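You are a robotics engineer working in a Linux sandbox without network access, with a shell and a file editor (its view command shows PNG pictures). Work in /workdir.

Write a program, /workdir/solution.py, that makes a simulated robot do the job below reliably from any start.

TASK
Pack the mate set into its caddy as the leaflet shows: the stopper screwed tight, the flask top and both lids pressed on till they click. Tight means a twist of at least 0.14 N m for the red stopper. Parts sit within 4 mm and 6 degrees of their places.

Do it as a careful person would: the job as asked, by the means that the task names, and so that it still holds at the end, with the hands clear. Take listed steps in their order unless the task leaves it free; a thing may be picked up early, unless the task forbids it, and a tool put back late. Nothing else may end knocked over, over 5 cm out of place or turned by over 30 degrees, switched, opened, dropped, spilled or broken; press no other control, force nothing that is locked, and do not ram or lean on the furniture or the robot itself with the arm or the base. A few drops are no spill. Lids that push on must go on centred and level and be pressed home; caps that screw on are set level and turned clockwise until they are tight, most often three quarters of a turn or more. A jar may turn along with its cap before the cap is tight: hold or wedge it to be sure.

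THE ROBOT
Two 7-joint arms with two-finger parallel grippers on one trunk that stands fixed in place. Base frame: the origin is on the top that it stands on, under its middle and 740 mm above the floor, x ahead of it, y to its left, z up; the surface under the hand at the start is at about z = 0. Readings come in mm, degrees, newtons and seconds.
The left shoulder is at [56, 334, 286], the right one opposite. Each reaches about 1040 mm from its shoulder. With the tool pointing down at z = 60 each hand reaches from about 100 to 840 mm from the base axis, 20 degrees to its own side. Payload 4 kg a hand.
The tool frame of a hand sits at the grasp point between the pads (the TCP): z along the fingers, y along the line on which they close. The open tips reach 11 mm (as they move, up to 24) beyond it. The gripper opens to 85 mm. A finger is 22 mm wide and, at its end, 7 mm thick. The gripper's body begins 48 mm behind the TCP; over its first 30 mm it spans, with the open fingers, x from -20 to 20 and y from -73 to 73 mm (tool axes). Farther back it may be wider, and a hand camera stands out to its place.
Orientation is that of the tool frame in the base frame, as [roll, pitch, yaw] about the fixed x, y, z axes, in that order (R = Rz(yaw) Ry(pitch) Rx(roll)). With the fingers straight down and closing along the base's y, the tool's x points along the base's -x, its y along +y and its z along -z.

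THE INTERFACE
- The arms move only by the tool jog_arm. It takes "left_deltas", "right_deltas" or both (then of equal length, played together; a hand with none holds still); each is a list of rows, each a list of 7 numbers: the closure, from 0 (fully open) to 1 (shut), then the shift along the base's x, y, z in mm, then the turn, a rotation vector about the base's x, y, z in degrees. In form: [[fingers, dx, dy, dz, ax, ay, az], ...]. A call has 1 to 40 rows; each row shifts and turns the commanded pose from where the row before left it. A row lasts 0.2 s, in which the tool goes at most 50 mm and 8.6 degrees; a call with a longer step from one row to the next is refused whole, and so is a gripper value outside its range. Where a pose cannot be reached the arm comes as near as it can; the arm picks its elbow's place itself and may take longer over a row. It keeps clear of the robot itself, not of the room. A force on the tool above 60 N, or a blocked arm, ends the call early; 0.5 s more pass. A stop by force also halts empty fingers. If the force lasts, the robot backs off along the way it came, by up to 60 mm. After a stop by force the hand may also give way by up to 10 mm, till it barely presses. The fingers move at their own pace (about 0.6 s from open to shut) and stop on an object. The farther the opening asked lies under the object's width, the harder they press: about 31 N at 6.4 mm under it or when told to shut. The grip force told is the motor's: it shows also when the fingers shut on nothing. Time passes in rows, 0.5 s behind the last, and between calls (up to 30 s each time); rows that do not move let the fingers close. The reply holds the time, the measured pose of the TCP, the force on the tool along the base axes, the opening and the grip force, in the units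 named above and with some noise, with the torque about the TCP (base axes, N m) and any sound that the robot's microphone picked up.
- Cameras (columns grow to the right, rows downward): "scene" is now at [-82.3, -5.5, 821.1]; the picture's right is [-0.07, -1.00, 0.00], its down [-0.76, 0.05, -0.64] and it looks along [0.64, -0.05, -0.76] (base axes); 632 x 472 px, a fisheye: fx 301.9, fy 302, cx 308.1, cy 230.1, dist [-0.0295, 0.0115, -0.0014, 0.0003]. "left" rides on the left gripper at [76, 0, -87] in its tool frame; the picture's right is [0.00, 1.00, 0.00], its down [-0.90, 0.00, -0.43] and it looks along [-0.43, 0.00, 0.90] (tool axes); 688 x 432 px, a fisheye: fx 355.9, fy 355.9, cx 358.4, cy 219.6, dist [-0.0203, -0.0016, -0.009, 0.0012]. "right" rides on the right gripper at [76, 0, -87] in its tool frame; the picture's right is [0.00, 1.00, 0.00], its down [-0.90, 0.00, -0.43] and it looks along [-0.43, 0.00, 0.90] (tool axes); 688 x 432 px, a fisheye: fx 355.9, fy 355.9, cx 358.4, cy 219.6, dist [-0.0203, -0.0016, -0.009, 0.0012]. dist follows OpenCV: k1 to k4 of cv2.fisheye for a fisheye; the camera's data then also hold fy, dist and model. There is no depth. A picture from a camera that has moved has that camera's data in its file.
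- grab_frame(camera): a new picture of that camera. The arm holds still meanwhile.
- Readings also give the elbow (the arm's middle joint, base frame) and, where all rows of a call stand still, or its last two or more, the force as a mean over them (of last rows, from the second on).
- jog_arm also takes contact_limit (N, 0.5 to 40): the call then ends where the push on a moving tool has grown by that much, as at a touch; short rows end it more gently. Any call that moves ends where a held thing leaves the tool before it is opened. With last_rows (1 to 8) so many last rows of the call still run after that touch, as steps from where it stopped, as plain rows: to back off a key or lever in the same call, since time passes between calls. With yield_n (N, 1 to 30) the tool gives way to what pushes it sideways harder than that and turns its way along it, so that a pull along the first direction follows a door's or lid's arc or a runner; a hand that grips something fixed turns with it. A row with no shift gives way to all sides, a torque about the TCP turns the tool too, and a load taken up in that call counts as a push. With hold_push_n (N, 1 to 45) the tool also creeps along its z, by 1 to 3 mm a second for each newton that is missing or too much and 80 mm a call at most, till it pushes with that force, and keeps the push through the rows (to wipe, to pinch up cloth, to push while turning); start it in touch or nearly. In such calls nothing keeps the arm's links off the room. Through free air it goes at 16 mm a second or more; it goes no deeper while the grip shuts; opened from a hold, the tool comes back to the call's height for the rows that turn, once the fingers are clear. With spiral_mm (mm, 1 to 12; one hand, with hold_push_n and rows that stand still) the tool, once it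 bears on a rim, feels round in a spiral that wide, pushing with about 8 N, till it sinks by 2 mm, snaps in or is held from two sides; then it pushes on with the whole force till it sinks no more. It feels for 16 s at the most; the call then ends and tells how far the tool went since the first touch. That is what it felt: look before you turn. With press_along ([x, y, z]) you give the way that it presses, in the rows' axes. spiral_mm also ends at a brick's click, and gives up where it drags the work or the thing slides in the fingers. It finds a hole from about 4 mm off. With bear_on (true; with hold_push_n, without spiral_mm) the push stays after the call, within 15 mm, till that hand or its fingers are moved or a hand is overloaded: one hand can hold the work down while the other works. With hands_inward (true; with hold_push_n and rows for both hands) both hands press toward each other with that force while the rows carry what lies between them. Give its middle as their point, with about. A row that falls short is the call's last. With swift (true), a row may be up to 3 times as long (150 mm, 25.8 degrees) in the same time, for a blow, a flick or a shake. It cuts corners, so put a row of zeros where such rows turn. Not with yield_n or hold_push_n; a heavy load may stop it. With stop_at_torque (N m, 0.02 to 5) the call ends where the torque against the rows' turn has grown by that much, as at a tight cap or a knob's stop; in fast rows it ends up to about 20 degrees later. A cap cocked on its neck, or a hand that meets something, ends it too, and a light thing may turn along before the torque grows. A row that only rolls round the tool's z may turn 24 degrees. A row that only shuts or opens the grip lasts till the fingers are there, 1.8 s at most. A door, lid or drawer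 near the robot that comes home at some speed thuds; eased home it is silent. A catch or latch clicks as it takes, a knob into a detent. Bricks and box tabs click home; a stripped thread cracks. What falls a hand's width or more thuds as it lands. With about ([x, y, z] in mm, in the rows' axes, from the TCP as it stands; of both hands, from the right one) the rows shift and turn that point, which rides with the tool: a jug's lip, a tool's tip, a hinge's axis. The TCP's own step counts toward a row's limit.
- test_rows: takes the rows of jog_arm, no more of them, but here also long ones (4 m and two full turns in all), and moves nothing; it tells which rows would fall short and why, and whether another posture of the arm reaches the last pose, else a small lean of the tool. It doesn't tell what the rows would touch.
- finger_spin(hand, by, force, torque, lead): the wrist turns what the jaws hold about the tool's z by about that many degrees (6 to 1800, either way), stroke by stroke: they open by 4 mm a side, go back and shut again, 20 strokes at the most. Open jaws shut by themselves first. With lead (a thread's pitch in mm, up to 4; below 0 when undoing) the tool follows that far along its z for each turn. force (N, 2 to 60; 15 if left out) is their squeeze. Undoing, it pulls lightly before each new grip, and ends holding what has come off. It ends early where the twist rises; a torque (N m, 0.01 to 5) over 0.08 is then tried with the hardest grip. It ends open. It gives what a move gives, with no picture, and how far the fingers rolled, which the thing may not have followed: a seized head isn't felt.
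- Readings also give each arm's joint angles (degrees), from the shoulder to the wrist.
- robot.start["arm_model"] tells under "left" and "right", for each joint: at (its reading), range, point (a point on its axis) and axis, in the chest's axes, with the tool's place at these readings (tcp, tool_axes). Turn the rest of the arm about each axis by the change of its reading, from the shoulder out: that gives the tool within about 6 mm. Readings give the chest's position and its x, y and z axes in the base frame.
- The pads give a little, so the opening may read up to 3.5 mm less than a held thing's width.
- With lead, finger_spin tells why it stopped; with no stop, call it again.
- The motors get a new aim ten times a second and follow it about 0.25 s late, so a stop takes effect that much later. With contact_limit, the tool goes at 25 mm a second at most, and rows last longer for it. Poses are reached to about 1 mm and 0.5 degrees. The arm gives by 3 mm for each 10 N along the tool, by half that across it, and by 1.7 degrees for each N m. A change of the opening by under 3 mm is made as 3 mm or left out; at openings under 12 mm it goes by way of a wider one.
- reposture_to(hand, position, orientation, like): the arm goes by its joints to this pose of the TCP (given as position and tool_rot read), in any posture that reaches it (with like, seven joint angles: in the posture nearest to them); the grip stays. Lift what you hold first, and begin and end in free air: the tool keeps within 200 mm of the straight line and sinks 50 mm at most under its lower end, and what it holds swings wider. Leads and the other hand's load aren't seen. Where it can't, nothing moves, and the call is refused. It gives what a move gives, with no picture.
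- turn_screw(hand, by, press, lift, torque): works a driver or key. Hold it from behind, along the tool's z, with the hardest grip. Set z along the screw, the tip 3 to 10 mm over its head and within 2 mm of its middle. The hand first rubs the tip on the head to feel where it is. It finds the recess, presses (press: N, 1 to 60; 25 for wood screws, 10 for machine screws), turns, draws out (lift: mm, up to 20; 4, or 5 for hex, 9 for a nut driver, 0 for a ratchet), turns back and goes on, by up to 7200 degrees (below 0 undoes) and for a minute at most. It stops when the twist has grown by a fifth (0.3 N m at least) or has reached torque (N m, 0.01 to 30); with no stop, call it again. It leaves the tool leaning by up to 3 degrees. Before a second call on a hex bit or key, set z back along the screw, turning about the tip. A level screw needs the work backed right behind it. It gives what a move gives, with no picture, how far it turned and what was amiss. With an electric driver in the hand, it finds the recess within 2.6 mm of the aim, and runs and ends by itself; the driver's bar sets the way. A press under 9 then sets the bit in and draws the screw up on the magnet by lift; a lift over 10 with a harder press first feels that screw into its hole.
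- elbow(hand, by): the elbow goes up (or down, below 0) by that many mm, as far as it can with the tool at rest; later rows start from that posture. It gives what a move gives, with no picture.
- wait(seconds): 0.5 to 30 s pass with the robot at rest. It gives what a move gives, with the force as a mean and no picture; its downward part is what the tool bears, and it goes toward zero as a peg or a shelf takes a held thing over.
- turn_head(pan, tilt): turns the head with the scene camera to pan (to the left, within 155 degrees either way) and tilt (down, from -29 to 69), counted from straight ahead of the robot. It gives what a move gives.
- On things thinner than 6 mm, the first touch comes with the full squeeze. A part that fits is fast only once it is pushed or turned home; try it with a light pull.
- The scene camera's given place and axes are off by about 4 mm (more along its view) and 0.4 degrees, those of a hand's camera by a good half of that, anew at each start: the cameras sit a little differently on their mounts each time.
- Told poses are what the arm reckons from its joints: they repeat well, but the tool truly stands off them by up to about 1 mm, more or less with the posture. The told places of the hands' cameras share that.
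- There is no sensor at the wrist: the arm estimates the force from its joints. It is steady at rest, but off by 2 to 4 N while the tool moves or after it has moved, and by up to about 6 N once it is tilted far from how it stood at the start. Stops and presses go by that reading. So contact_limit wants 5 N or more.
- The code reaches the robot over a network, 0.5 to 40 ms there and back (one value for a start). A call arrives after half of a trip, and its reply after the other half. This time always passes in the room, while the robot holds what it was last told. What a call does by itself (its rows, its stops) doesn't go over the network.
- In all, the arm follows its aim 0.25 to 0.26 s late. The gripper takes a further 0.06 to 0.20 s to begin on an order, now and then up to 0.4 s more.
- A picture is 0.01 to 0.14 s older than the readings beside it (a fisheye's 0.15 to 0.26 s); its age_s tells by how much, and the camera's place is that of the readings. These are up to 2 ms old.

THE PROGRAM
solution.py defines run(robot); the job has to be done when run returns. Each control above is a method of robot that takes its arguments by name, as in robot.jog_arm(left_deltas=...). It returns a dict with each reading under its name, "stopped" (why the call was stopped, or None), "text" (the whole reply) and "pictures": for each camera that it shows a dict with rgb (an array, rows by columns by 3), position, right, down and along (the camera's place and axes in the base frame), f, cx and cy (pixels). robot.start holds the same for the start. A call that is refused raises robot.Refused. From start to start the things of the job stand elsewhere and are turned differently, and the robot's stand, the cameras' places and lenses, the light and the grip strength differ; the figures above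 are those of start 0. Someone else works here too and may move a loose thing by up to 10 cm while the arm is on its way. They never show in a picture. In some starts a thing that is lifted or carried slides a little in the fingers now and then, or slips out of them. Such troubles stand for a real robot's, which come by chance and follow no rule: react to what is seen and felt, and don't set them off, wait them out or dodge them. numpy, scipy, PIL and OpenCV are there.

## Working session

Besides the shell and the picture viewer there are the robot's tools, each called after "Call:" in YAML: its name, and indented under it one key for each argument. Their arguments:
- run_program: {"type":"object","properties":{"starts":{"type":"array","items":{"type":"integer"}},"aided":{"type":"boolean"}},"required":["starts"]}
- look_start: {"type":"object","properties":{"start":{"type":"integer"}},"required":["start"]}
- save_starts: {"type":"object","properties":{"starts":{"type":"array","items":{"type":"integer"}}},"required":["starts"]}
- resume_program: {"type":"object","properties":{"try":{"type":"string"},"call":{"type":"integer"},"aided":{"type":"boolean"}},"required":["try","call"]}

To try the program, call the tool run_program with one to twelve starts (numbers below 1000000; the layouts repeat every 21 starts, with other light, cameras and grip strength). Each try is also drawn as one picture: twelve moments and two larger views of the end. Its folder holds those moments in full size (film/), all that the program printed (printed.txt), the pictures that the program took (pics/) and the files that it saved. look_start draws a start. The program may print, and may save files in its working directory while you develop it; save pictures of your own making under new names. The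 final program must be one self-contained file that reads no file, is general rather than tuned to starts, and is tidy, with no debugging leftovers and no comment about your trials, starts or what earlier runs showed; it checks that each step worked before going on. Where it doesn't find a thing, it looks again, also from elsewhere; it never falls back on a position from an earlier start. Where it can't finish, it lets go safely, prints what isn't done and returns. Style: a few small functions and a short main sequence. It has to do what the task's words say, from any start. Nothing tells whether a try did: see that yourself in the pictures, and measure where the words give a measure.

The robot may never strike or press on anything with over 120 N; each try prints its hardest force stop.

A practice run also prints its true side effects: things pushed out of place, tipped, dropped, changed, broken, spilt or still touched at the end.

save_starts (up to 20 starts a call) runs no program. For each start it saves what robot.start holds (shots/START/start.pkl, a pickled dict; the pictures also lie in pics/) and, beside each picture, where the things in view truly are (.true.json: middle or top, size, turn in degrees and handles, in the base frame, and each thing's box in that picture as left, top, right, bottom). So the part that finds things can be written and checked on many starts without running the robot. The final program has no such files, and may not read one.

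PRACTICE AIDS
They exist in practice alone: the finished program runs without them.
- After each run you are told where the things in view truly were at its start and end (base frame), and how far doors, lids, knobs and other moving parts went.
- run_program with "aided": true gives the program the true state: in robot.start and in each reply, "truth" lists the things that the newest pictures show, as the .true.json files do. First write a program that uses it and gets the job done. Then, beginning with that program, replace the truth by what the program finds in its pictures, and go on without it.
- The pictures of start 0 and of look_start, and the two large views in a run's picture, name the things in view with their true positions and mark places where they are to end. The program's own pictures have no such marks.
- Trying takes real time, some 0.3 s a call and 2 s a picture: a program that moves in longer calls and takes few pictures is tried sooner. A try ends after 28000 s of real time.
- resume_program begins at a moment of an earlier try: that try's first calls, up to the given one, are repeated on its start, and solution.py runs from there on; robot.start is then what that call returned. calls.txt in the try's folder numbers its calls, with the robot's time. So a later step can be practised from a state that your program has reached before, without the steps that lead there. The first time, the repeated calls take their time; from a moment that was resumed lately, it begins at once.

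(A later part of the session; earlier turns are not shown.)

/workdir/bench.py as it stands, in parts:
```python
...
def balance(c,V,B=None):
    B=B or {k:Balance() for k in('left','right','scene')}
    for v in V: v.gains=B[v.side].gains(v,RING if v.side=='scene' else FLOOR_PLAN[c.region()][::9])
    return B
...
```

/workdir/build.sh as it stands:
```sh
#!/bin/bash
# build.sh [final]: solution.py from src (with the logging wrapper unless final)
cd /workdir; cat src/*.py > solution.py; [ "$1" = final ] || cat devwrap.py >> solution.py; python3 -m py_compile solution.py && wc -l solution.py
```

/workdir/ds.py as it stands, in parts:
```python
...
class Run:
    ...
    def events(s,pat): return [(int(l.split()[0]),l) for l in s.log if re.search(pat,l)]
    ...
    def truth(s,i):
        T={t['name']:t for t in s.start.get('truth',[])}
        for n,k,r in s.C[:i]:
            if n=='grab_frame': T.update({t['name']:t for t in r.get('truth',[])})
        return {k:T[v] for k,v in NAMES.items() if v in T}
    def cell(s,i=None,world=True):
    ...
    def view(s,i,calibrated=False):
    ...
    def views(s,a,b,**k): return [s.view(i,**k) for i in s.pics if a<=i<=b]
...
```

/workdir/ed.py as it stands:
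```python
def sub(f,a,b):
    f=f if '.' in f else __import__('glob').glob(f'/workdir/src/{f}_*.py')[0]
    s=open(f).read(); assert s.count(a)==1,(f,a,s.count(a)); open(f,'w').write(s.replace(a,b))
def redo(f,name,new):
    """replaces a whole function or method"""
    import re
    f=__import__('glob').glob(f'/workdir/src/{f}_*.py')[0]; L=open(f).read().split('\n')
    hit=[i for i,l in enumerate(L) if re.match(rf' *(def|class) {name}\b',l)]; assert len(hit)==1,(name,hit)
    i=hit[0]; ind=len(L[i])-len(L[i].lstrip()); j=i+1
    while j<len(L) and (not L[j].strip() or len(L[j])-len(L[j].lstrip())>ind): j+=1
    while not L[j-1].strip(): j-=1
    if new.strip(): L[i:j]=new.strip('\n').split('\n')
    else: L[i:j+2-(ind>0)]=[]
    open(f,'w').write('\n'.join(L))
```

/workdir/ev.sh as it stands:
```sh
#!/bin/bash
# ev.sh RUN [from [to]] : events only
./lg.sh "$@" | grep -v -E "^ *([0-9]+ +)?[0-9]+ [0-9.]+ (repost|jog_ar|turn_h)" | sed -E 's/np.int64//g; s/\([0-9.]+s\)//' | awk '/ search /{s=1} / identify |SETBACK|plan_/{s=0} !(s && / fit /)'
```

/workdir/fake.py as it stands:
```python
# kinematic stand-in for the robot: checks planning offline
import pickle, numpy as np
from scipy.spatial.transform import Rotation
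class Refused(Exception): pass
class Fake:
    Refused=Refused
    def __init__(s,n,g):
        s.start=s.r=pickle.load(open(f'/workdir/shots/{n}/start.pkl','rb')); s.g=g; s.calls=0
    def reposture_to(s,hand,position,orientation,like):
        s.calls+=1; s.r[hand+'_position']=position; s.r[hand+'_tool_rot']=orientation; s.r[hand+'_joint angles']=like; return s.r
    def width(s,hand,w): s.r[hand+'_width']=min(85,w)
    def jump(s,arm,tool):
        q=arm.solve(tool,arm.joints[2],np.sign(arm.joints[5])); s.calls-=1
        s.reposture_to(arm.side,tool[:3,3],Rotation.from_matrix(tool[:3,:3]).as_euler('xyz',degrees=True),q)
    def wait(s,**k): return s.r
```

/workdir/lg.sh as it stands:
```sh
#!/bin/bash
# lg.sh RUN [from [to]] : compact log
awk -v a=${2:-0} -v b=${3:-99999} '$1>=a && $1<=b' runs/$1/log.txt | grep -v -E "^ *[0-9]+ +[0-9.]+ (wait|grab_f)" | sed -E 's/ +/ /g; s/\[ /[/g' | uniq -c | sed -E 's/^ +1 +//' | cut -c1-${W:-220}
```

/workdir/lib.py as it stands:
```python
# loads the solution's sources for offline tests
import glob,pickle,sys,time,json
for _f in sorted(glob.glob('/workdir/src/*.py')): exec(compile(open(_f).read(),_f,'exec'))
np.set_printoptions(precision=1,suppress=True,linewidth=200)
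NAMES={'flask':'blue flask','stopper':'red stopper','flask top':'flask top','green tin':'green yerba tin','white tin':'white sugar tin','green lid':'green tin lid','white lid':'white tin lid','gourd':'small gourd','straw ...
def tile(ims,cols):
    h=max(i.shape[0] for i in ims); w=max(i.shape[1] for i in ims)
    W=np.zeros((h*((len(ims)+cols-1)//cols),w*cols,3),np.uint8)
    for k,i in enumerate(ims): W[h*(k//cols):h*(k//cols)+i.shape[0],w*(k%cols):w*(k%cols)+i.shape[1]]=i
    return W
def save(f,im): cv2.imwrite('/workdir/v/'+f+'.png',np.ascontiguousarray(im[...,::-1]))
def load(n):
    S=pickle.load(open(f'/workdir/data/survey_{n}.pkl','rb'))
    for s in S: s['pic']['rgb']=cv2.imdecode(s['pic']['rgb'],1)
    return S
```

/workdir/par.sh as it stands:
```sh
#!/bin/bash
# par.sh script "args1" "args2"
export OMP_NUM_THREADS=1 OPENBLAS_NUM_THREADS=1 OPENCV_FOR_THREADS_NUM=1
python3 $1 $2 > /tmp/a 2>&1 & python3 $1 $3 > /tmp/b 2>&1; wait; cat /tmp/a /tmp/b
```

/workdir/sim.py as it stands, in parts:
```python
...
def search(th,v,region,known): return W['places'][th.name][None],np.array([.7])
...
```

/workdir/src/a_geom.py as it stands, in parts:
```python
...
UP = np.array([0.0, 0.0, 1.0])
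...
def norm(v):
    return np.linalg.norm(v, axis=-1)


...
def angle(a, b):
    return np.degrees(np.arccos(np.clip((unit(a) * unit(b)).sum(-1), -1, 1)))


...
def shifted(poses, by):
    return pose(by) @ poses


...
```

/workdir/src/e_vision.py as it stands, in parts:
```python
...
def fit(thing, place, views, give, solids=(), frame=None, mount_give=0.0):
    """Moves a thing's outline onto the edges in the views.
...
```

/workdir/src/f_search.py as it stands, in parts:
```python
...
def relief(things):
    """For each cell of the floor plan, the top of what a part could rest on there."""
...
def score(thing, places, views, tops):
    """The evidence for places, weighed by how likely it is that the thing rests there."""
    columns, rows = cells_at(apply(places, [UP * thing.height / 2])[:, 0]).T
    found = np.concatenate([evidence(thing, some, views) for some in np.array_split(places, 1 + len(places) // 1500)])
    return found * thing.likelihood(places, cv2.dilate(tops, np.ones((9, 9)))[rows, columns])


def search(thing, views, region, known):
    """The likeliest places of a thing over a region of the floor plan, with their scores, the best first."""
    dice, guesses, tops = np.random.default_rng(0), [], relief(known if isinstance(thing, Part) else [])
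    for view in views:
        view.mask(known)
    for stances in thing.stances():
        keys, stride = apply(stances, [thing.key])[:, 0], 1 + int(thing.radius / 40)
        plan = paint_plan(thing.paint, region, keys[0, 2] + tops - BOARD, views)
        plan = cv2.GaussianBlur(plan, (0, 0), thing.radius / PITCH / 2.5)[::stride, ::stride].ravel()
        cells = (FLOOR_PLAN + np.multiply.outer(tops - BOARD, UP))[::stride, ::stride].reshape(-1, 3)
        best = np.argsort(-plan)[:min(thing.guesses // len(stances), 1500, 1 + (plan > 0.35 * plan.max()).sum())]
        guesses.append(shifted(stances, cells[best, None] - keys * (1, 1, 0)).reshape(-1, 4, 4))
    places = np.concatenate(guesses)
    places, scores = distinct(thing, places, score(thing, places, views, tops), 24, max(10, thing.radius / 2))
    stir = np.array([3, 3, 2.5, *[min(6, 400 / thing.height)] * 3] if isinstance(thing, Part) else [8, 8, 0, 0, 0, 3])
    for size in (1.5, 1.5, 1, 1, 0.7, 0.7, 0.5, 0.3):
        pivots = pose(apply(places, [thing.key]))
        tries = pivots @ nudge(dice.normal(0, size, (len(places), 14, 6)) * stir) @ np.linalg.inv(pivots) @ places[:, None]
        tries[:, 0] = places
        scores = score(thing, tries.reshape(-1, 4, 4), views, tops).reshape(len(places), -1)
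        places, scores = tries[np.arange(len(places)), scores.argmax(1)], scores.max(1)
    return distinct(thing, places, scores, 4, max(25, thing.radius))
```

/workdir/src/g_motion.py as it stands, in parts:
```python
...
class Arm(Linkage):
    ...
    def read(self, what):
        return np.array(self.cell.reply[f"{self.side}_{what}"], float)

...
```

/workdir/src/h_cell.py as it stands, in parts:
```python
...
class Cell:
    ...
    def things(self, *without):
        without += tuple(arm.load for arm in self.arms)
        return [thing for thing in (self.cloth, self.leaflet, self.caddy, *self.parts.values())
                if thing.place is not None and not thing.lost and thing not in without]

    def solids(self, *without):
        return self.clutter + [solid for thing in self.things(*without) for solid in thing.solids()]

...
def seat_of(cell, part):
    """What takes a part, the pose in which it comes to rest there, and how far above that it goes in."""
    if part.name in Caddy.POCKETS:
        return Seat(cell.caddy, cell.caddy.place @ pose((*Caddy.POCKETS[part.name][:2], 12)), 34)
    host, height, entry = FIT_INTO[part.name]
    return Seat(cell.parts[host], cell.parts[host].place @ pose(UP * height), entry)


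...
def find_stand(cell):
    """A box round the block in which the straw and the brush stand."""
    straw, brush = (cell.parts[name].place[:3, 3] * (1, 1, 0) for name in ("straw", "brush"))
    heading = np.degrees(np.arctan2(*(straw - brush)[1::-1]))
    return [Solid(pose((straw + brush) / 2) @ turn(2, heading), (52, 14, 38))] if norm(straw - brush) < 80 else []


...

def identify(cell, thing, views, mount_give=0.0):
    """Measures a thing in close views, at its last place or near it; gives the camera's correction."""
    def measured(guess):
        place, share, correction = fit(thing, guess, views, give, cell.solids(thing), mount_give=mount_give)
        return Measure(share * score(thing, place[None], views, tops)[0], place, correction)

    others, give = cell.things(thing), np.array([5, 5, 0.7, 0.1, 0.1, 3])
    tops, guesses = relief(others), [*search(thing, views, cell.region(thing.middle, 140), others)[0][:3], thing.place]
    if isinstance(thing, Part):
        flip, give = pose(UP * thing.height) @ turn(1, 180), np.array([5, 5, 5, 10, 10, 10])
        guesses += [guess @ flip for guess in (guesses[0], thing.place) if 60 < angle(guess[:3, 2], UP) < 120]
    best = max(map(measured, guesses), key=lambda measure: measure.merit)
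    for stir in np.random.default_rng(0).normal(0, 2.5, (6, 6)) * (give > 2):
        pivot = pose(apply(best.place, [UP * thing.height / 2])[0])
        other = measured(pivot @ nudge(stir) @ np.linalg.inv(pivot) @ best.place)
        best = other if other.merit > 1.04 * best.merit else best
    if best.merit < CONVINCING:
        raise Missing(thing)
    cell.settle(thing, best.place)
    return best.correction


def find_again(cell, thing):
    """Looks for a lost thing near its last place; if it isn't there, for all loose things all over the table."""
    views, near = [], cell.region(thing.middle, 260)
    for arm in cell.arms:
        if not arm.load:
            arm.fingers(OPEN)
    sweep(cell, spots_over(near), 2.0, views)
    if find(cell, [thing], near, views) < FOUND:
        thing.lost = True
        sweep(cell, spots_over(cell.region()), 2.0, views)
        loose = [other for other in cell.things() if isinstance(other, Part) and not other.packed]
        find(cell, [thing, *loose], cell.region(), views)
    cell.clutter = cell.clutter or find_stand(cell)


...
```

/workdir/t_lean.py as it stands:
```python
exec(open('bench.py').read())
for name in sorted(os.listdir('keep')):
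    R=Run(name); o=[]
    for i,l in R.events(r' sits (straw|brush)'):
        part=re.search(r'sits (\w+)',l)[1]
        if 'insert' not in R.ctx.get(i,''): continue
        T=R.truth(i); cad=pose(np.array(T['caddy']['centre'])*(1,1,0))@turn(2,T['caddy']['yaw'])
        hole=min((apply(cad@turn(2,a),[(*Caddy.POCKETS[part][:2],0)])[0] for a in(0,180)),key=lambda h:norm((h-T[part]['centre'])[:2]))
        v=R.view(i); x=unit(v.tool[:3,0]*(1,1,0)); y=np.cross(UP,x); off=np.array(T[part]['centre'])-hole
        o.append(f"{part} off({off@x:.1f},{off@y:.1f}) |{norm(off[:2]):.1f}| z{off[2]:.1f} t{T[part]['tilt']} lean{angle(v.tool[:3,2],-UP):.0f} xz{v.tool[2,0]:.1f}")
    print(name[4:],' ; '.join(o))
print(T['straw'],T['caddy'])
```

```bash
cd /workdir && python t_lean.py 2>&1 | tail -50; ./lg.sh 027_start24 510 570
```

```text
start0 
start1 straw off(-1.0,0.4) |1.1| z96.0 t0 lean0 xz0.0 ; brush off(-0.4,0.3) |0.5| z87.0 t1 lean1 xz0.0
start13 straw off(0.7,0.2) |0.7| z96.0 t0 lean0 xz-0.0 ; brush off(-1.8,-1.5) |2.3| z87.0 t2 lean0 xz0.0
start15 
start2 
start3 
start4 
start9 
start10 
start11 straw off(1.4,-0.3) |1.5| z96.0 t0 lean0 xz-0.0 ; brush off(0.2,-2.8) |2.8| z87.0 t2 lean1 xz0.0
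start12 straw off(0.8,-0.2) |0.8| z96.0 t0 lean0 xz0.0 ; brush off(0.2,-0.1) |0.2| z87.0 t1 lean11 xz0.2
start14 straw off(0.5,-0.9) |1.0| z96.0 t0 lean1 xz0.0 ; brush off(3.0,0.0) |3.0| z87.0 t3 lean0 xz-0.0
start16 straw off(0.5,0.3) |0.6| z96.0 t0 lean0 xz-0.0 ; brush off(0.6,-1.8) |1.9| z87.0 t1 lean0 xz-0.0
start17 straw off(1.0,-0.1) |1.1| z96.0 t0 lean2 xz0.0 ; brush off(-0.6,0.0) |0.6| z87.0 t0 lean0 xz-0.0
start18 straw off(-0.7,-1.3) |1.5| z96.0 t0 lean1 xz0.0 ; brush off(-1.5,-1.9) |2.4| z87.0 t2 lean0 xz-0.0
start19 
start5 straw off(0.5,-1.3) |1.4| z96.0 t0 lean1 xz0.0 ; brush off(3.1,-0.1) |3.1| z87.0 t3 lean0 xz-0.0
start6 straw off(1.1,0.1) |1.1| z96.0 t0 lean0 xz-0.0 ; brush off(-3.7,-0.8) |3.8| z87.0 t3 lean0 xz-0.0
start7 straw off(-0.4,0.2) |0.4| z96.0 t0 lean1 xz0.0 ; brush off(3.2,0.3) |3.2| z87.0 t2 lean0 xz0.0
start8 straw off(0.1,0.3) |0.3| z96.0 t0 lean1 xz-0.0 ; brush off(0.6,1.0) |1.2| z87.0 t1 lean1 xz-0.0
start10 straw off(0.2,0.3) |0.3| z96.0 t0 lean1 xz0.0 ; brush off(-0.8,0.7) |1.1| z87.0 t0 lean13 xz-0.2
start19 straw off(-3.9,-2.7) |4.7| z96.0 t4 lean1 xz0.0
start21 straw off(0.6,0.7) |1.0| z96.0 t0 lean1 xz-0.0 ; brush off(-1.8,1.3) |2.2| z87.0 t2 lean1 xz0.0
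start22 
start23 straw off(-1.0,-0.4) |1.1| z96.0 t0 lean0 xz0.0 ; brush off(3.5,-1.2) |3.7| z87.0 t4 lean11 xz-0.2
start24 straw off(1.6,-0.0) |1.6| z96.0 t0 lean0 xz0.0 ; brush off(4.7,1.7) |5.0| z87.0 t5 lean0 xz-0.0
start25 straw off(-0.6,-0.0) |0.6| z96.0 t0 lean12 xz0.2 ; brush off(-2.6,-2.1) |3.3| z87.0 t2 lean1 xz-0.0
start30 straw off(-1.0,0.2) |1.1| z96.0 t0 lean0 xz-0.0 ; brush off(3.9,2.7) |4.8| z87.0 t5 lean0 xz-0.0
start31 straw off(0.2,0.3) |0.3| z96.0 t0 lean0 xz0.0 ; brush off(5.5,-0.1) |5.5| z87.0 t5 lean13 xz-0.2
start34 straw off(-86.4,-3.8) |86.5| z33.0 t105 lean3 xz0.1 ; straw off(-41.9,0.6) |42.0| z39.0 t66 lean32 xz0.5
start36 
start40 straw off(0.4,-1.5) |1.6| z96.0 t0 lean0 xz0.0 ; brush off(-1.2,-1.5) |1.9| z87.0 t0 lean12 xz-0.2
start19 straw off(1.4,-0.4) |1.5| z96.0 t0 lean0 xz0.0 ; brush off(-3.3,-0.7) |3.4| z87.0 t2 lean0 xz0.0
start22 straw off(-1.0,-0.7) |1.2| z96.0 t0 lean0 xz-0.0 ; brush off(-0.4,0.3) |0.5| z87.0 t1 lean0 xz0.0
start24 straw off(1.6,-0.0) |1.6| z96.0 t0 lean0 xz0.0 ; brush off(-4.3,-0.9) |4.4| z87.0 t4 lean1 xz-0.0 ; brush off(-4.0,-0.8) |4.1| z87.0 t2 lean12 xz0.2
start30 straw off(2.0,0.7) |2.1| z96.0 t0 lean1 xz0.0 ; brush off(2.8,-3.0) |4.1| z87.0 t3 lean0 xz-0.0 ; brush off(2.1,-1.4) |2.5| z87.0 t2 lean12 xz0.2
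start31 
start34 straw off(1.2,0.2) |1.2| z96.0 t0 lean0 xz0.0 ; brush off(-1.8,1.1) |2.1| z87.0 t1 lean0 xz-0.0
start36 straw off(0.8,-0.1) |0.8| z96.0 t0 lean11 xz-0.2 ; brush off(-3.4,0.4) |3.4| z87.0 t2 lean1 xz-0.0
start42 straw off(2.9,-2.7) |3.9| z96.0 t3 lean0 xz-0.0 ; straw off(-1.0,-0.4) |1.1| z96.0 t0 lean0 xz0.0 ; brush off(-1.5,2.2) |2.6| z87.0 t2 lean0 xz0.0
start44 
start46 straw off(2.1,-0.3) |2.1| z96.0 t0 lean0 xz0.0 ; brush off(-2.1,-0.8) |2.2| z87.0 t2 lean0 xz0.0
start51 straw off(0.5,0.1) |0.5| z96.0 t0 lean1 xz-0.0 ; brush off(3.6,2.3) |4.2| z87.0 t4 lean0 xz0.0 ; brush off(-1.9,0.4) |1.9| z87.0 t1 lean12 xz0.2
start6 straw off(0.8,-0.4) |0.9| z96.0 t0 lean1 xz0.0 ; brush off(-2.6,-0.1) |2.6| z87.0 t1 lean0 xz0.0
{'name': 'metal straw', 'centre': [580.0, -201.0, 96.0], 'size': [12.0, 12.0, 168.0], 'yaw': 54.0, 'tilt': 0, 'foot_top_z': [12.0, 180.0]} {'name': 'mate caddy', 'centre': [615.0, -215.0, 23.0], 'size': [296.0, 110.0, 46.0], 'yaw': -110.0, 'tilt': 0, 'foot_top_z': [0.0, 46.0]}
510 998.3 jog_ar move>pick>reach_for>slide r p[449.3 135.2 142.2] F[-0.6 -2. 2.6] w29.6
511 999.9 jog_ar move>pick>reach_for>fingers r p[449.2 135.2 143.4] F[-0.7 -1.1 1.9] w12.0
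512 1001.6 jog_ar pack>move>pick>slide r p[449.9 135.1 192.7] F[1.4 -0.4 0.7] w12.0
514 1002.6 measure_grip brush share 0.89 grip [0.2 0.4 135. ] was [-0. 0. 134.8] tilted 0.2 [447.6 137.3 132.4] T3 err[-0.4 -0.7 0.4] t3 (0.4s)
515 1007.1 repost carry>go>travel>hop r p[542.2 -257. 441.9] F[-0.2 -0.3 1.1] w12.0 q[8 26 0 48 -1 106 8]
516 1009.4 repost carry>go>travel>hop r p[541.7 -257. 270.9] F[-0.7 -1.1 0.5] w12.0 q[8 26 0 80 0 74 8]
517 1010.9 jog_ar put>insert>line_up>slide r p[542.7 -255.4 216.1] F[-0.9 -1.4 2. ] w12.0
519 1012.0 measure_grip brush share 0.91 grip [1.1 0.4 135.1] was [0.2 0.4 135. ] tilted 0.4 [543.1 -255.3 156.4] T0 err[0.1 0.7 0.4] t0 (0.4s)
519 1012.0 fit caddy v1 share 1.00 [593.3 -208.2 23.2] T0 err[-0.7 0.8 0.2] t0 (0.1s)
520 1013.7 jog_ar put>insert>line_up>slide r p[543. -256.1 189.1] F[0.1 0.5 1.7] w12.0
522 1014.7 measure_grip brush share 0.91 grip [0.7 0.4 135.3] was [0.2 0.4 135. ] tilted 0.3 [542.8 -255.9 129. ] T0 err[-0.2 0.1 0. ] t0 (0.4s)
522 1014.7 fit caddy v2 share 0.99 [593.4 -208.4 23. ] T0 err[-0.6 0.6 0. ] t0 (0.2s)
523 1016.3 jog_ar put>insert>line_up>slide r p[541.9 -256.2 184. ] F[-0.4 0.7 1.9] w12.0
524 1019.4 jog_ar put>insert>lower>feel r p[542.8 -256. 147.2] F[1.5 -0.1 2. ] w12.0 STOP stopped in row 12 (right hand): the force on the tool changed by as much as was asked; the commanded pose now lies on the row's li
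525 1020.5 jog_ar move>put>insert>prop r p[539.6 -257.2 151.5] F[2.4 -0.6 2.5] w12.0
526 1022.0 jog_ar put>insert>prop>feel r p[539.6 -257.3 147.5] F[0.3 -1.4 0.4] w12.0 STOP stopped in row 3 (right hand): the force on the tool changed by as much as was asked; the commanded pose now lies on the row's lin
527 1023.4 jog_ar put>insert>let_go>fingers r p[539.4 -257.2 147.4] F[-0.2 -1. 0.6] w23.6
528 1025.3 jog_ar put>insert>let_go>slide r p[539.7 -257.7 222.6] F[0.6 -0.9 1.5] w23.6
530 1026.3 fit caddy v1 share 1.00 [593.5 -208.3 23. ] T0 err[-0.5 0.7 -0. ] t0 (0.1s)
530 1026.3 fit brush v1 share 0.54 [543.2 -257.6 86.8] T2 err[3.2 1.4 -0.2] t4 (0.1s)
530 1026.3 fit brush v1 share 0.72 [540.3 -258.7 86.5] T2 err[0.3 0.3 -0.5] t4 (0.1s)
530 1026.3 fit brush v1 share 0.53 [545.1 -257.2 86.5] T2 err[5.1 1.8 -0.5] t4 (0.1s)
530 1026.3 fit brush v1 share 0.40 [546.9 -255.4 87.1] T4 err[6.9 3.6 0.1] t4 (0.1s)
530 1026.3 fit brush v1 share 0.30 [545.1 -252.6 86.3] T4 err[5.1 6.4 -0.7] t4 (0.1s)
530 1026.3 fit brush v1 share 0.23 [540.3 -254.4 87. ] T5 err[0.3 4.6 0. ] t4 (0.1s)
530 1026.3 fit brush v1 share 0.92 [539.5 -259. 87.9] T4 err[-0.5 -0. 0.9] t4 (0.1s)
530 1026.3 sits brush False like 0.60 off [-0.7 -0.5 1.1] (0.7s)
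530 1026.3 SETBACK the brush doesn't seem to sit right
530 1026.3 plan_move brush right (0, 0) h134 cost 0.5 (0.9s)
531 1029.7 jog_ar move>inspect>look_round>fingers r p[539.6 -257.7 222.4] F[0.7 -0.8 1.5] w85.2
532 1030.7 repost look_at>go>travel>hop r p[545.2 -264.7 233.1] F[0. -0.9 1.8] w85.2 q[6 29 -1 82 -2 71 9]
535 1034.6 repost look_at>go>travel>hop r p[539. -286.2 224.9] F[-1.2 -1. 1.4] w85.2 q[-2 29 0 84 -12 70 -30]
536 1037.3 repost look_at>go>travel>hop r p[538.8 -308.5 224.2] F[1.1 -0.6 3.1] w85.2 q[-9 29 2 87 -22 69 -71]
538 1038.3 fit caddy v2 share 0.97 [593.5 -208.3 22.9] T0 err[-0.5 0.7 -0.1] t0 (0.2s)
538 1038.3 fit brush v2 share 0.44 [542.3 -258.1 87.1] T3 err[2.3 0.9 0.1] t4 (0.1s)
538 1038.3 fit brush v2 share 0.84 [539.7 -258.9 87.4] T4 err[-0.3 0.1 0.4] t4 (0.1s)
538 1038.3 fit brush v2 share 0.34 [544.4 -257.7 87.2] T4 err[4.4 1.3 0.2] t4 (0.1s)
538 1038.3 fit brush v2 share 0.36 [545.5 -254.7 87.5] T4 err[5.5 4.3 0.5] t4 (0.1s)
538 1038.3 fit brush v2 share 0.22 [543. -253.2 86.9] T4 err[3. 5.8 -0.1] t4 (0.1s)
538 1038.3 fit brush v2 share 0.24 [539.5 -253.9 86.3] T4 err[-0.5 5.1 -0.7] t4 (0.1s)
538 1038.3 fit brush v2 share 0.84 [539.7 -258.9 87.4] T4 err[-0.3 0.1 0.4] t4 (0.1s)
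538 1038.3 sits brush False like 0.66 off [-1.3 -0. 0.7] (1.3s)
538 1038.3 search brush v2 [0.49, 0.39, 0.31, 0.3] [532.2 -259.8 84.2] T5 err[-7.8 -0.8 -2.8] t4 (0.1s)
538 1038.3 identify brush [539.7 -258.9 87.5] T4 err[-0.3 0.1 0.5] t4 share 0.84 like 0.46 (1.5s)
538 1038.3 plan_move brush right (12, 0) h134 cost 0.8 (0.4s)
539 1043.1 jog_ar move>pick>reach_for>fingers r p[539.1 -308.7 223.9] F[1.3 -0.2 3.1] w29.6
540 1045.8 repost reach_for>go>travel>hop r p[533.1 -247.4 219.9] F[0.1 -0.6 2. ] w29.6 q[16 27 1 89 10 64 -108]
542 1046.8 fit brush v3 share 0.72 [539.7 -258.9 87.7] T4 err[-0.3 0.1 0.7] t4 (0.2s)
543 1048.2 jog_ar move>pick>reach_for>slide r p[534.3 -252.7 196. ] F[0.3 1. 0.8] w29.6
544 1050.9 jog_ar move>pick>reach_for>slide r p[536.9 -258.3 146.4] F[0.9 0.3 1.4] w29.6
545 1052.5 jog_ar move>pick>reach_for>fingers r p[537.5 -258.4 146.5] F[-0.4 -1.2 2. ] w12.0
546 1054.2 jog_ar pack>move>pick>slide r p[537.1 -258. 196.7] F[0.5 -0.6 1.5] w12.0
548 1055.2 measure_grip brush share 0.88 grip [-23.5 0.5 131.5] was [-25.1 0. 131.4] tilted 0.7 [539.8 -259.1 137.9] T4 err[-0.2 -0.1 0.9] t4 (0.4s)
549 1057.3 repost carry>go>travel>hop r p[542.7 -252.1 270.2] F[0.6 0.4 -0.5] w12.0 q[17 28 2 77 11 78 -107]
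550 1058.8 jog_ar put>insert>line_up>slide r p[542.4 -251.9 213.7] F[-0.3 -0.7 1.2] w12.0
552 1059.8 measure_grip brush share 0.89 grip [-23.5 0.3 131.3] was [-23.5 0.5 131.5] tilted 0.1 [542.7 -255.9 155.7] T0 err[-0.3 0.1 0.7] t0 (0.4s)
552 1059.8 fit caddy v1 share 0.96 [593.5 -208.3 22.9] T0 err[-0.5 0.7 -0.1] t0 (0.1s)
553 1061.5 jog_ar put>insert>line_up>slide r p[543. -251.9 187.3] F[-1.1 0.5 1.8] w12.0
555 1062.6 measure_grip brush share 0.87 grip [-23.7 0.3 131.2] was [-23.5 0.5 131.5] tilted 0.2 [543.1 -255.8 129. ] T0 err[-0.9 0.2 1. ] t0 (0.4s)
555 1062.6 fit caddy v2 share 0.95 [593.5 -208.3 23. ] T0 err[-0.5 0.7 0. ] t0 (0.2s)
556 1064.1 jog_ar put>insert>line_up>slide r p[543.3 -251.8 182. ] F[-1. -0.4 2. ] w12.0
557 1067.2 jog_ar put>insert>lower>feel r p[542.7 -252.2 146.2] F[-0.9 0.2 -0.1] w12.0 STOP stopped in row 12 (right hand): the force on the tool changed by as much as was asked; the commanded pose now lies on the row's 
558 1068.3 jog_ar move>put>insert>prop r p[542.4 -249.1 150.3] F[0.7 -3.4 1.2] w12.0
559 1069.7 jog_ar put>insert>prop>feel r p[542.3 -248.3 146.4] F[-0.5 -0.5 1.4] w12.0 STOP stopped in row 3 (right hand): the force on the tool changed by as much as was asked; the commanded pose now lies on the row's li
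560 1071.0 jog_ar put>insert>let_go>fingers r p[542.3 -248.3 146.4] F[-0.3 0.9 0.9] w24.4
561 1072.9 jog_ar put>insert>let_go>slide r p[542.1 -233.2 219.8] F[-0.1 -0.6 0.9] w24.4
563 1074.0 fit caddy v1 share 0.94 [593.5 -208.4 23.2] T0 err[-0.5 0.6 0.2] t0 (0.1s)
563 1074.0 fit brush v1 share 0.55 [542.4 -256.4 87.3] T2 err[-0.6 -3.4 0.3] t2 (0.1s)
563 1074.0 fit brush v1 share 0.55 [542.1 -258. 87.3] T3 err[-0.9 -5. 0.3] t2 (0.0s)
563 1074.0 fit brush v1 share 0.35 [545.8 -259.4 86.8] T5 err[2.8 -6.4 -0.2] t2 (0.0s)
563 1074.0 fit brush v1 share 0.45 [546.4 -255.1 87.1] T2 err[3.4 -2.1 0.1] t2 (0.0s)
563 1074.0 fit brush v1 share 0.76 [542.3 -253.5 88.1] T2 err[-0.7 -0.5 1.1] t2 (0.0s)
563 1074.0 fit brush v1 share 0.78 [542.3 -253.7 88.2] T3 err[-0.7 -0.7 1.2] t2 (0.0s)
563 1074.0 fit brush v1 share 0.46 [540.3 -256.2 87.3] T4 err[-2.7 -3.2 0.3] t2 (0.0s)
563 1074.0 sits brush True like 0.51 off [1.6 -0.3 1. ] (0.6s)
564 1077.0 repost retire>park>travel>hop r p[439.2 -506.1 311.3] F[0.6 -1.9 1.8] w24.4 q[-19 13 2 91 5 72 -110]
565 1079.5 repost retire>park>travel>hop r p[226.1 -615.4 372.8] F[0.2 -0.5 -0.4] w24.4 q[-58 -5 2 100 0 75 -111]
```

```bash
cd /workdir && grep -n "SETBACK\|sits straw" runs/027_start42/log.txt | tail -20; cat bench.py
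```

```text
686: 495 1027.6   sits straw False like 0.49 off [ 0.  -0.8  0.3] (0.7s)
687: 495 1027.6 SETBACK the straw doesn't seem to sit right
712: 510 1058.4   sits straw False like 0.57 off [-0.8 -0.4  1. ] (1.4s)
714: 510 1058.4 SETBACK the straw isn't where it was
781: 568 1173.1 SETBACK the straw isn't where it was
849: 627 1306.7 SETBACK the straw isn't where it was
930: 692 1431.9   sits straw False like 0.58 off [-1.4 -1.   1. ] (1.5s)
971: 715 1464.0   sits straw True like 0.57 off [ 0.2 -1.1  0.3] (0.7s)
# survey data sets: 0..15 (old pattern) and recorded runs; yields cell (true places), views, truth
exec(open('/workdir/ds.py').read().split('if __name__')[0])
from fake import Fake
RING=FLOOR_PLAN[(norm(FLOOR_PLAN-(330,0,0))<330)][::9]
def balance(c,V,B=None):
    B=B or {k:Balance() for k in('left','right','scene')}
    for v in V: v.gains=B[v.side].gains(v,RING if v.side=='scene' else FLOOR_PLAN[c.region()][::9])
    return B
def dataset(n):
    if n.isdigit():
        S=load(n); c=Cell(Fake(n,None)); V=[]
        for s in S:
            p=s['pic']; c.reply=s['reply']; v=View(p,pose(p['position'],np.c_[p['right'],p['down'],p['along']]),c.robot_balls()); v.side=s['cam']; V.append(v)
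        W=pickle.load(open(f'data/world_{n}.pkl','rb')); c.table=Solid(W['table'],TABLE); c.bare=W['bare']; c.clutter=[Solid(p,h) for p,h in W['clutter']]
        for t in (c.leaflet,c.caddy,*c.parts.values()): t.place=W['places'][t.name]
        T=S[-1]['truth']; T={k:T[v] for k,v in NAMES.items()}; V.sort(key=lambda v:v.side!='scene')
    else:
        R=Run(n); c=R.cell(); V=R.views(0,R.surveyed); T=R.truth(R.surveyed)
    balance(c,V); return c,V,T
SETS=[str(n) for n in range(16)]+sorted(os.listdir('/workdir/keep'))
```

```bash
cd /workdir && ./ev.sh 027_start42 490 512; cat ds.py; cat t_id.py
```

```text
495 1027.6 fit caddy v1 share 0.93 [537.2 62.8 22.7] T0 err[0.2 -1.2 -0.3] t0 
495 1027.6 fit straw v1 share 0.36 [501.8 51.2 95.9] T0 err[-1.2 -4.8 -0.1] t3 
495 1027.6 fit straw v1 share 0.38 [503.2 47.4 95.5] T2 err[0.2 -8.6 -0.5] t3 
495 1027.6 fit straw v1 share 0.43 [504.7 50.8 96. ] T3 err[1.7 -5.2 -0. ] t3 
495 1027.6 fit straw v1 share 0.71 [503.2 55.3 95.8] T4 err[0.2 -0.7 -0.2] t3 
495 1027.6 fit straw v1 share 0.36 [499.2 55.1 95.7] T3 err[-3.8 -0.9 -0.3] t3 
495 1027.6 fit straw v1 share 0.26 [496.9 52. 95.7] T1 err[-6.1 -4. -0.3] t3 
495 1027.6 fit straw v1 share 0.28 [497.2 48.3 95.5] T2 err[-5.8 -7.7 -0.5] t3 
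495 1027.6 sits straw False like 0.49 off [0. -0.8 0.3] 
495 1027.6 SETBACK the straw doesn't seem to sit right
497 1031.8 plan_move straw right (0, 0) h141 cost 0.9 
510 1058.4 fit caddy v2 share 0.88 [535.9 64.3 22.9] T0 err[-1.1 0.3 -0.1] t0 
510 1058.4 fit straw v2 share 0.32 [498.8 54.7 96. ] T2 err[-4.2 -1.3 0. ] t3 
510 1058.4 fit straw v2 share 0.17 [501.6 49. 95.4] T2 err[-1.4 -7. -0.6] t3 
510 1058.4 fit straw v2 share 0.28 [503.9 51.3 95. ] T4 err[0.9 -4.7 -1. ] t3 
510 1058.4 fit straw v2 share 0.58 [501.8 57. 96.8] T3 err[-1.2 1. 0.8] t3 
510 1058.4 fit straw v2 share 0.47 [497.9 57. 95.2] T3 err[-5.1 1. -0.8] t3 
510 1058.4 fit straw v2 share 0.30 [495.5 55.8 95.6] T2 err[-7.5 -0.2 -0.4] t3 
510 1058.4 fit straw v2 share 0.23 [496.3 49.7 95.1] T3 err[-6.7 -6.3 -0.9] t3 
510 1058.4 sits straw False like 0.57 off [-0.8 -0.4 1. ] 
510 1058.4 search straw v2 [0.29, 0.27, 0.23, 0.23] [520.8 59. 125.6] T8 err[17.8 3. 29.6] t3 
510 1058.4 SETBACK the straw isn't where it was
# recorded runs as data: Run(name).views(a,b) for calls a..b
exec(open('/workdir/lib.py').read())
import re,os,copy
class _R:
    Refused=Exception
class Run:
    def __init__(s,name):
        s.name=name; s.start,s.C=pickle.load(open(f'/workdir/runs/{name}/calls.pkl','rb')); s.log=open(f'/workdir/runs/{name}/log.txt').read().split('\n')
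        s.files=[f for f in sorted(glob.glob(f'/workdir/keep/{name}/*.png'),key=lambda f:int(os.path.basename(f).split('_')[0])) if '/000_' not in f]
        s.ctx={}; s.mounts=[]
        for l in s.log:
            m=re.match(r' *(\d+) +[\d.]+ grab_f (\S*) (\w+)',l)
            if m: s.ctx[int(m[1])]=m[2]; side=m[3]
            m=re.match(r' *(\d+) .*identify caddy.*mount \[([^]]*)\] (\[[^]]*\])',l)
            if m: s.mounts.append((int(m[1]),side,pose(np.array(m[2].split(),float),Rotation.from_rotvec(eval(m[3]),degrees=True).as_matrix())))
        s.pics=list(s.ctx); s.surveyed=next((int(l.split()[0]) for l in s.log if re.match(r' *\d+ +[\d.]+ +survey ',l)),None)
    def events(s,pat): return [(int(l.split()[0]),l) for l in s.log if re.search(pat,l)]
    def reply(s,i): return next(r for n,k,r in s.C[:i][::-1] if isinstance(r,dict) and 'clock' in r)
    def truth(s,i):
        T={t['name']:t for t in s.start.get('truth',[])}
        for n,k,r in s.C[:i]:
            if n=='grab_frame': T.update({t['name']:t for t in r.get('truth',[])})
        return {k:T[v] for k,v in NAMES.items() if v in T}
    def cell(s,i=None,world=True):
        r=_R(); r.start=s.start; c=Cell(r)
        if i: c.reply=s.reply(i)
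        if world:
            W=pickle.load(open(f'/workdir/runs/{s.name}/world.pkl','rb')); c.table=Solid(W['table'],TABLE); c.bare=W['bare']; c.clutter=[Solid(p,h) for p,h in W['clutter']]
            T=s.truth(max(i or 0,s.surveyed))
            for t in (c.leaflet,c.caddy,*c.parts.values()):
                t.place=W['places'].get(t.name); u=T.get(t.name)
                if u and not isinstance(t,Part): t.place=pose(np.array(u['centre'])*(1,1,0))@turn(2,u['yaw'])
                elif u and (u['tilt']<4 or t.place is None or norm(t.middle-u['centre'])>20): t.place=pose(np.array(u['centre'])-UP*t.height/2)
        return c
    def view(s,i,calibrated=False):
        n,k,r=s.C[i-1]; side=k['camera']; p=dict(r['pictures'][side]); p['rgb']=cv2.imread(s.files[p['rgb']])[...,::-1].copy()
        c=s.cell(i,False); axes=Rotation.from_matrix(np.c_[p['right'],p['down'],p['along']]).as_matrix()
        if side=='scene': v=View(p,pose(p['position'],axes),c.robot_balls())
        else:
            tool=pose(c.reply[side+'_position'],axes@CAMERA[:3,:3].T); mount=CAMERA
            for j,sd,m in s.mounts:
                if sd==side and (j<i or calibrated): mount=mount@m
            v=View(p,tool@mount,c.robot_balls(),tool)
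        v.call,v.side=i,side; return v
    def views(s,a,b,**k): return [s.view(i,**k) for i in s.pics if a<=i<=b]
def draw(v,items=(),scale=1,label=None):
    im=cv2.resize(v.rgb,None,fx=scale,fy=scale,interpolation=cv2.INTER_CUBIC if scale>1 else cv2.INTER_AREA)
    for th,place,col in items:
        pts=apply(place,th.outline(apply(np.linalg.inv(place),[v.place[:3,3]])[0])[0]); pts=pts[v.local(pts)[:,2]>0]
        for x,y in ((v.project(pts)+.5)*scale).astype(int):
            if 0<=x<im.shape[1] and 0<=y<im.shape[0]: im[y,x]=col
    cv2.putText(im,str(label or v.call),(4,14),0,.5,(255,255,0),1); return im
if __name__=='__main__':
    R=Run(sys.argv[1]); V=R.views(int(sys.argv[2]),int(sys.argv[3])); sc=float(sys.argv[4]) if len(sys.argv)>4 else .5
    save('a',tile([draw(v,scale=sc) for v in V],max(1,int(2.1/sc))))
# identify on the recorded inspect views
exec(open('bench.py').read())
for n in sorted(os.listdir('keep'))[int(sys.argv[1])::2]:
    if not n.startswith(sys.argv[2]): continue
    R=Run(n); c0=R.cell(); V0=R.views(0,R.surveyed); B=balance(c0,V0); out=[]; cloth=find_cloth(c0.table.distance(FLOOR_PLAN)<0,V0)
    ins=[i for i in R.pics if 'inspect' in R.ctx[i]]
    for a,b in zip(ins[::2],ins[1::2]):
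        l=next((l for i,l in R.events(r'  search ') if i==b),None)
        if not l: continue
        name=re.search(r'search (.*?) v\d',l)[1]; c=R.cell(b); c.cloth=cloth; c.clutter=find_stand(c0); V=[R.view(a),R.view(b)]; balance(c,V,B); th=c.parts[name]; T=R.truth(b)[name]
        for p in c.parts.values(): p.packed=p is not th and norm(p.middle-seat_of(c,p).place[:3,3]-UP*p.height/2)<15
        th.place=shifted(th.place,(5,-5,3))
        try:
            identify(c,th,V); m=fit(th,th.place,V,(1,)*6,c.solids(th))[1]*score(th,th.place[None],V,relief(c.things(th)))[0]
            o=f"{m:.2f} e{norm(th.middle-T['centre']):.0f}"+(f" T{angle(th.place[:3,2],UP):.0f}/{T['tilt']}" if abs(angle(th.place[:3,2],UP)-T['tilt'])>3 else '')
        except Missing: o='MISS'
        out.append(f"{name[:1]+name.split()[-1][:3]}@{b} {o}".replace('0.','.'))
    print(n[4:],' | '.join(out),flush=True)
```

```bash
cd /workdir && cat > /tmp/e1.py <<'EOF'
exec(open('/workdir/ed.py').read())
sub('f',"""    places = np.concatenate(guesses)
""","""    places = np.concatenate(guesses + [[thing.place]] * (thing.place is not None))
""")
EOF
python /tmp/e1.py && ./build.sh && cat lib.py | head -30 && cat > t_id2.py <<'EOF'
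# identify for thin parts on the recorded inspect views, with gives
exec(open('bench.py').read())
src=open('src/h_cell.py').read(); body=src[src.index('def identify'):src.index('def find_again')]
VAR={}
for nm,g in (('5/10','[5, 5, 5, 10, 10, 10]'),('2.5/5','[2.5,2.5,2.5,5,5,5]')):
    ns=dict(globals()); exec(body.replace('[5, 5, 5, 10, 10, 10]',g),ns); VAR[nm]=ns['identify']
for n in sorted(os.listdir('keep'))[int(sys.argv[1])::2]:
    if not n.startswith(('026','027')): continue
    R=Run(n); c0=R.cell(); V0=R.views(0,R.surveyed); B=balance(c0,V0); out=[]
    ins=[i for i in R.pics if 'inspect' in R.ctx[i]]
    for a,b in zip(ins[::2],ins[1::2]):
        l=next((l for i,l in R.events(r'  search ') if i==b),None)
        if not l: continue
        name=re.search(r'search (.*?) v\d',l)[1]
        if name not in('straw','brush'): continue
        c=R.cell(b); c.clutter=find_stand(c0); V=[R.view(a),R.view(b)]; balance(c,V,B); th=c.parts[name]; T=R.truth(b)[name]
        for p in c.parts.values(): p.packed=p is not th and norm(p.middle-seat_of(c,p).place[:3,3]-UP*p.height/2)<15
        p0=shifted(th.place,(2,-2,1)); o=[]
        for nm,f in VAR.items():
            th.place=p0; th.lost=False
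            try:
                f(c,th,V); s=fit(th,th.place,V,(1,)*6,c.solids(th))[1]; m=score(th,th.place[None],V,relief(c.things(th)))[0]
                o.append(f"{s:.2f}*{m:.2f} e{norm(th.middle-T['centre']):.1f} T{angle(th.place[:3,2],UP):.0f}/{T['tilt']}")
            except Missing: o.append('MISS')
        out.append(f"{name}@{b} "+' ~ '.join(o).replace('0.','.'))
    print(n[4:],' | '.join(out),flush=True)
EOF
./par.sh t_id2.py 0 1
```

```text
1848 solution.py
# loads the solution's sources for offline tests
import glob,pickle,sys,time,json
for _f in sorted(glob.glob('/workdir/src/*.py')): exec(compile(open(_f).read(),_f,'exec'))
np.set_printoptions(precision=1,suppress=True,linewidth=200)
NAMES={'flask':'blue flask','stopper':'red stopper','flask top':'flask top','green tin':'green yerba tin','white tin':'white sugar tin','green lid':'green tin lid','white lid':'white tin lid','gourd':'small gourd','straw':'metal straw','brush':'straw brush','caddy':'mate caddy','leaflet':'mate set leaflet'}
def tile(ims,cols):
    h=max(i.shape[0] for i in ims); w=max(i.shape[1] for i in ims)
    W=np.zeros((h*((len(ims)+cols-1)//cols),w*cols,3),np.uint8)
    for k,i in enumerate(ims): W[h*(k//cols):h*(k//cols)+i.shape[0],w*(k%cols):w*(k%cols)+i.shape[1]]=i
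    return W
def save(f,im): cv2.imwrite('/workdir/v/'+f+'.png',np.ascontiguousarray(im[...,::-1]))
def load(n):
    S=pickle.load(open(f'/workdir/data/survey_{n}.pkl','rb'))
    for s in S: s['pic']['rgb']=cv2.imdecode(s['pic']['rgb'],1)
    return S
start10 straw@505 .75*.60 e.6 T0/0 ~ .75*.60 e.6 T0/0 | brush@539 .88*.65 e.8 T3/3 ~ .88*.65 e.8 T3/3
start21 straw@491 .63*.57 e1.5 T0/0 ~ .69*.57 e2.4 T1/0 | brush@526 .73*.65 e.7 T3/3 ~ .73*.65 e.8 T3/3
start23 straw@452 .64*.58 e1.6 T0/0 ~ .64*.58 e1.5 T0/0 | brush@485 .86*.64 e1.5 T3/3 ~ .86*.64 e1.6 T3/3
start25 straw@415 MISS ~ MISS | straw@470 .75*.52 e1.6 T0/0 ~ .75*.52 e1.4 T0/0 | brush@503 .84*.59 e1.9 T3/3 ~ .84*.60 e1.6 T3/3
start31 straw@457 .74*.54 e.8 T0/0 ~ .72*.54 e.8 T0/0 | straw@468 .65*.57 e1.0 T0/0 ~ .65*.57 e1.0 T0/0 | brush@501 .87*.61 e.8 T3/3 ~ .86*.61 e.8 T3/3 | brush@533 .76*.29 e.7 T5/5 ~ .77*.29 e.7 T4/5
start36 
start19 straw@461 .74*.59 e2.1 T0/0 ~ .72*.59 e2.0 T0/0 | brush@494 .87*.66 e2.3 T3/3 ~ .87*.66 e2.2 T3/3
start24 straw@472 .73*.60 e.9 T0/0 ~ .75*.61 e.8 T0/0 | brush@504 .88*.67 e1.1 T3/3 ~ .88*.67 e1.1 T3/3 | brush@538 .84*.49 e.6 T4/4 ~ .84*.49 e.5 T4/4
start31 
start36 straw@547 .62*.52 e.6 T0/0 ~ .62*.52 e.6 T0/0 | brush@581 .81*.62 e.7 T3/3 ~ .82*.61 e.7 T2/3
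start44 
start51 straw@482 .80*.61 e.6 T0/0 ~ .80*.61 e.5 T0/0 | brush@514 .83*.68 e.8 T3/3 ~ .83*.68 e.8 T3/3 | brush@548 .79*.41 e.3 T3/4 ~ .80*.41 e.3 T3/4
start19 straw@468 .72*.54 e3.0 T1/0 ~ .71*.54 e3.0 T1/0 | straw@503 MISS ~ MISS | straw@555 MISS ~ MISS | straw@606 MISS ~ MISS | straw@658 MISS ~ MISS
start22 
start24 straw@463 .77*.60 e.6 T0/0 ~ .78*.60 e.7 T0/0 | brush@495 .87*.66 e1.3 T3/3 ~ .86*.66 e1.5 T3/3 | brush@527 .81*.32 e.9 T5/5 ~ .81*.32 e.9 T5/5
start30 straw@459 .78*.56 e.7 T0/0 ~ .78*.55 e.7 T0/0 | brush@491 .81*.61 e1.0 T3/3 ~ .82*.61 e1.0 T3/3
start34 straw@411 .75*.61 e.5 T0/0 ~ .75*.61 e.3 T0/0 | straw@445 .72*.38 e2.3 T106/105 ~ MISS | straw@455 .75*.36 e1.5 T105/105 ~ .76*.36 e1.6 T105/105 | straw@468 MISS ~ MISS | straw@507 MISS ~ MISS | straw@517 MISS ~ MISS | straw@569 MISS ~ MISS | straw@615 MISS ~ MISS
start40 straw@464 .71*.61 e.9 T0/0 ~ .69*.61 e1.1 T0/0 | brush@498 .85*.67 e.8 T3/3 ~ .85*.67 e.8 T3/3 | brush@522 .88*.62 e1.2 T5/5 ~ .89*.62 e1.2 T5/5
start22 straw@420 .73*.54 e.5 T0/0 ~ .74*.54 e.5 T0/0 | brush@453 .90*.66 e.3 T3/3 ~ .90*.66 e.4 T3/3
start30 straw@423 .69*.54 e1.2 T0/0 ~ .69*.54 e1.2 T1/0 | brush@454 .86*.64 e1.0 T3/3 ~ .85*.64 e1.0 T3/3 | brush@488 .61*.39 e1.5 T3/3 ~ .68*.38 e2.9 T3/3
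start34 straw@429 .77*.61 e.7 T0/0 ~ .77*.61 e.7 T0/0 | brush@461 .86*.64 e.7 T3/3 ~ .87*.64 e.7 T3/3
start42 straw@471 .66*.60 e.6 T0/0 ~ .68*.60 e1.0 T0/0 | straw@510 MISS ~ MISS | straw@568 .74*.47 e1.0 T3/3 ~ .75*.46 e1.1 T3/3 | straw@627 MISS ~ MISS | straw@692 .68*.43 e2.8 T3/3 ~ .68*.42 e2.3 T3/3 | brush@724 .92*.66 e.8 T3/3 ~ .92*.66 e.8 T3/3
start46 straw@417 .79*.61 e.4 T0/0 ~ .80*.61 e.3 T0/0 | brush@451 .81*.64 e.6 T3/3 ~ .81*.64 e.5 T3/3
start6 straw@498 .79*.60 e1.1 T0/0 ~ .80*.60 e1.2 T0/0 | brush@532 .85*.61 e1.1 T3/3 ~ .84*.60 e1.1 T3/3
```

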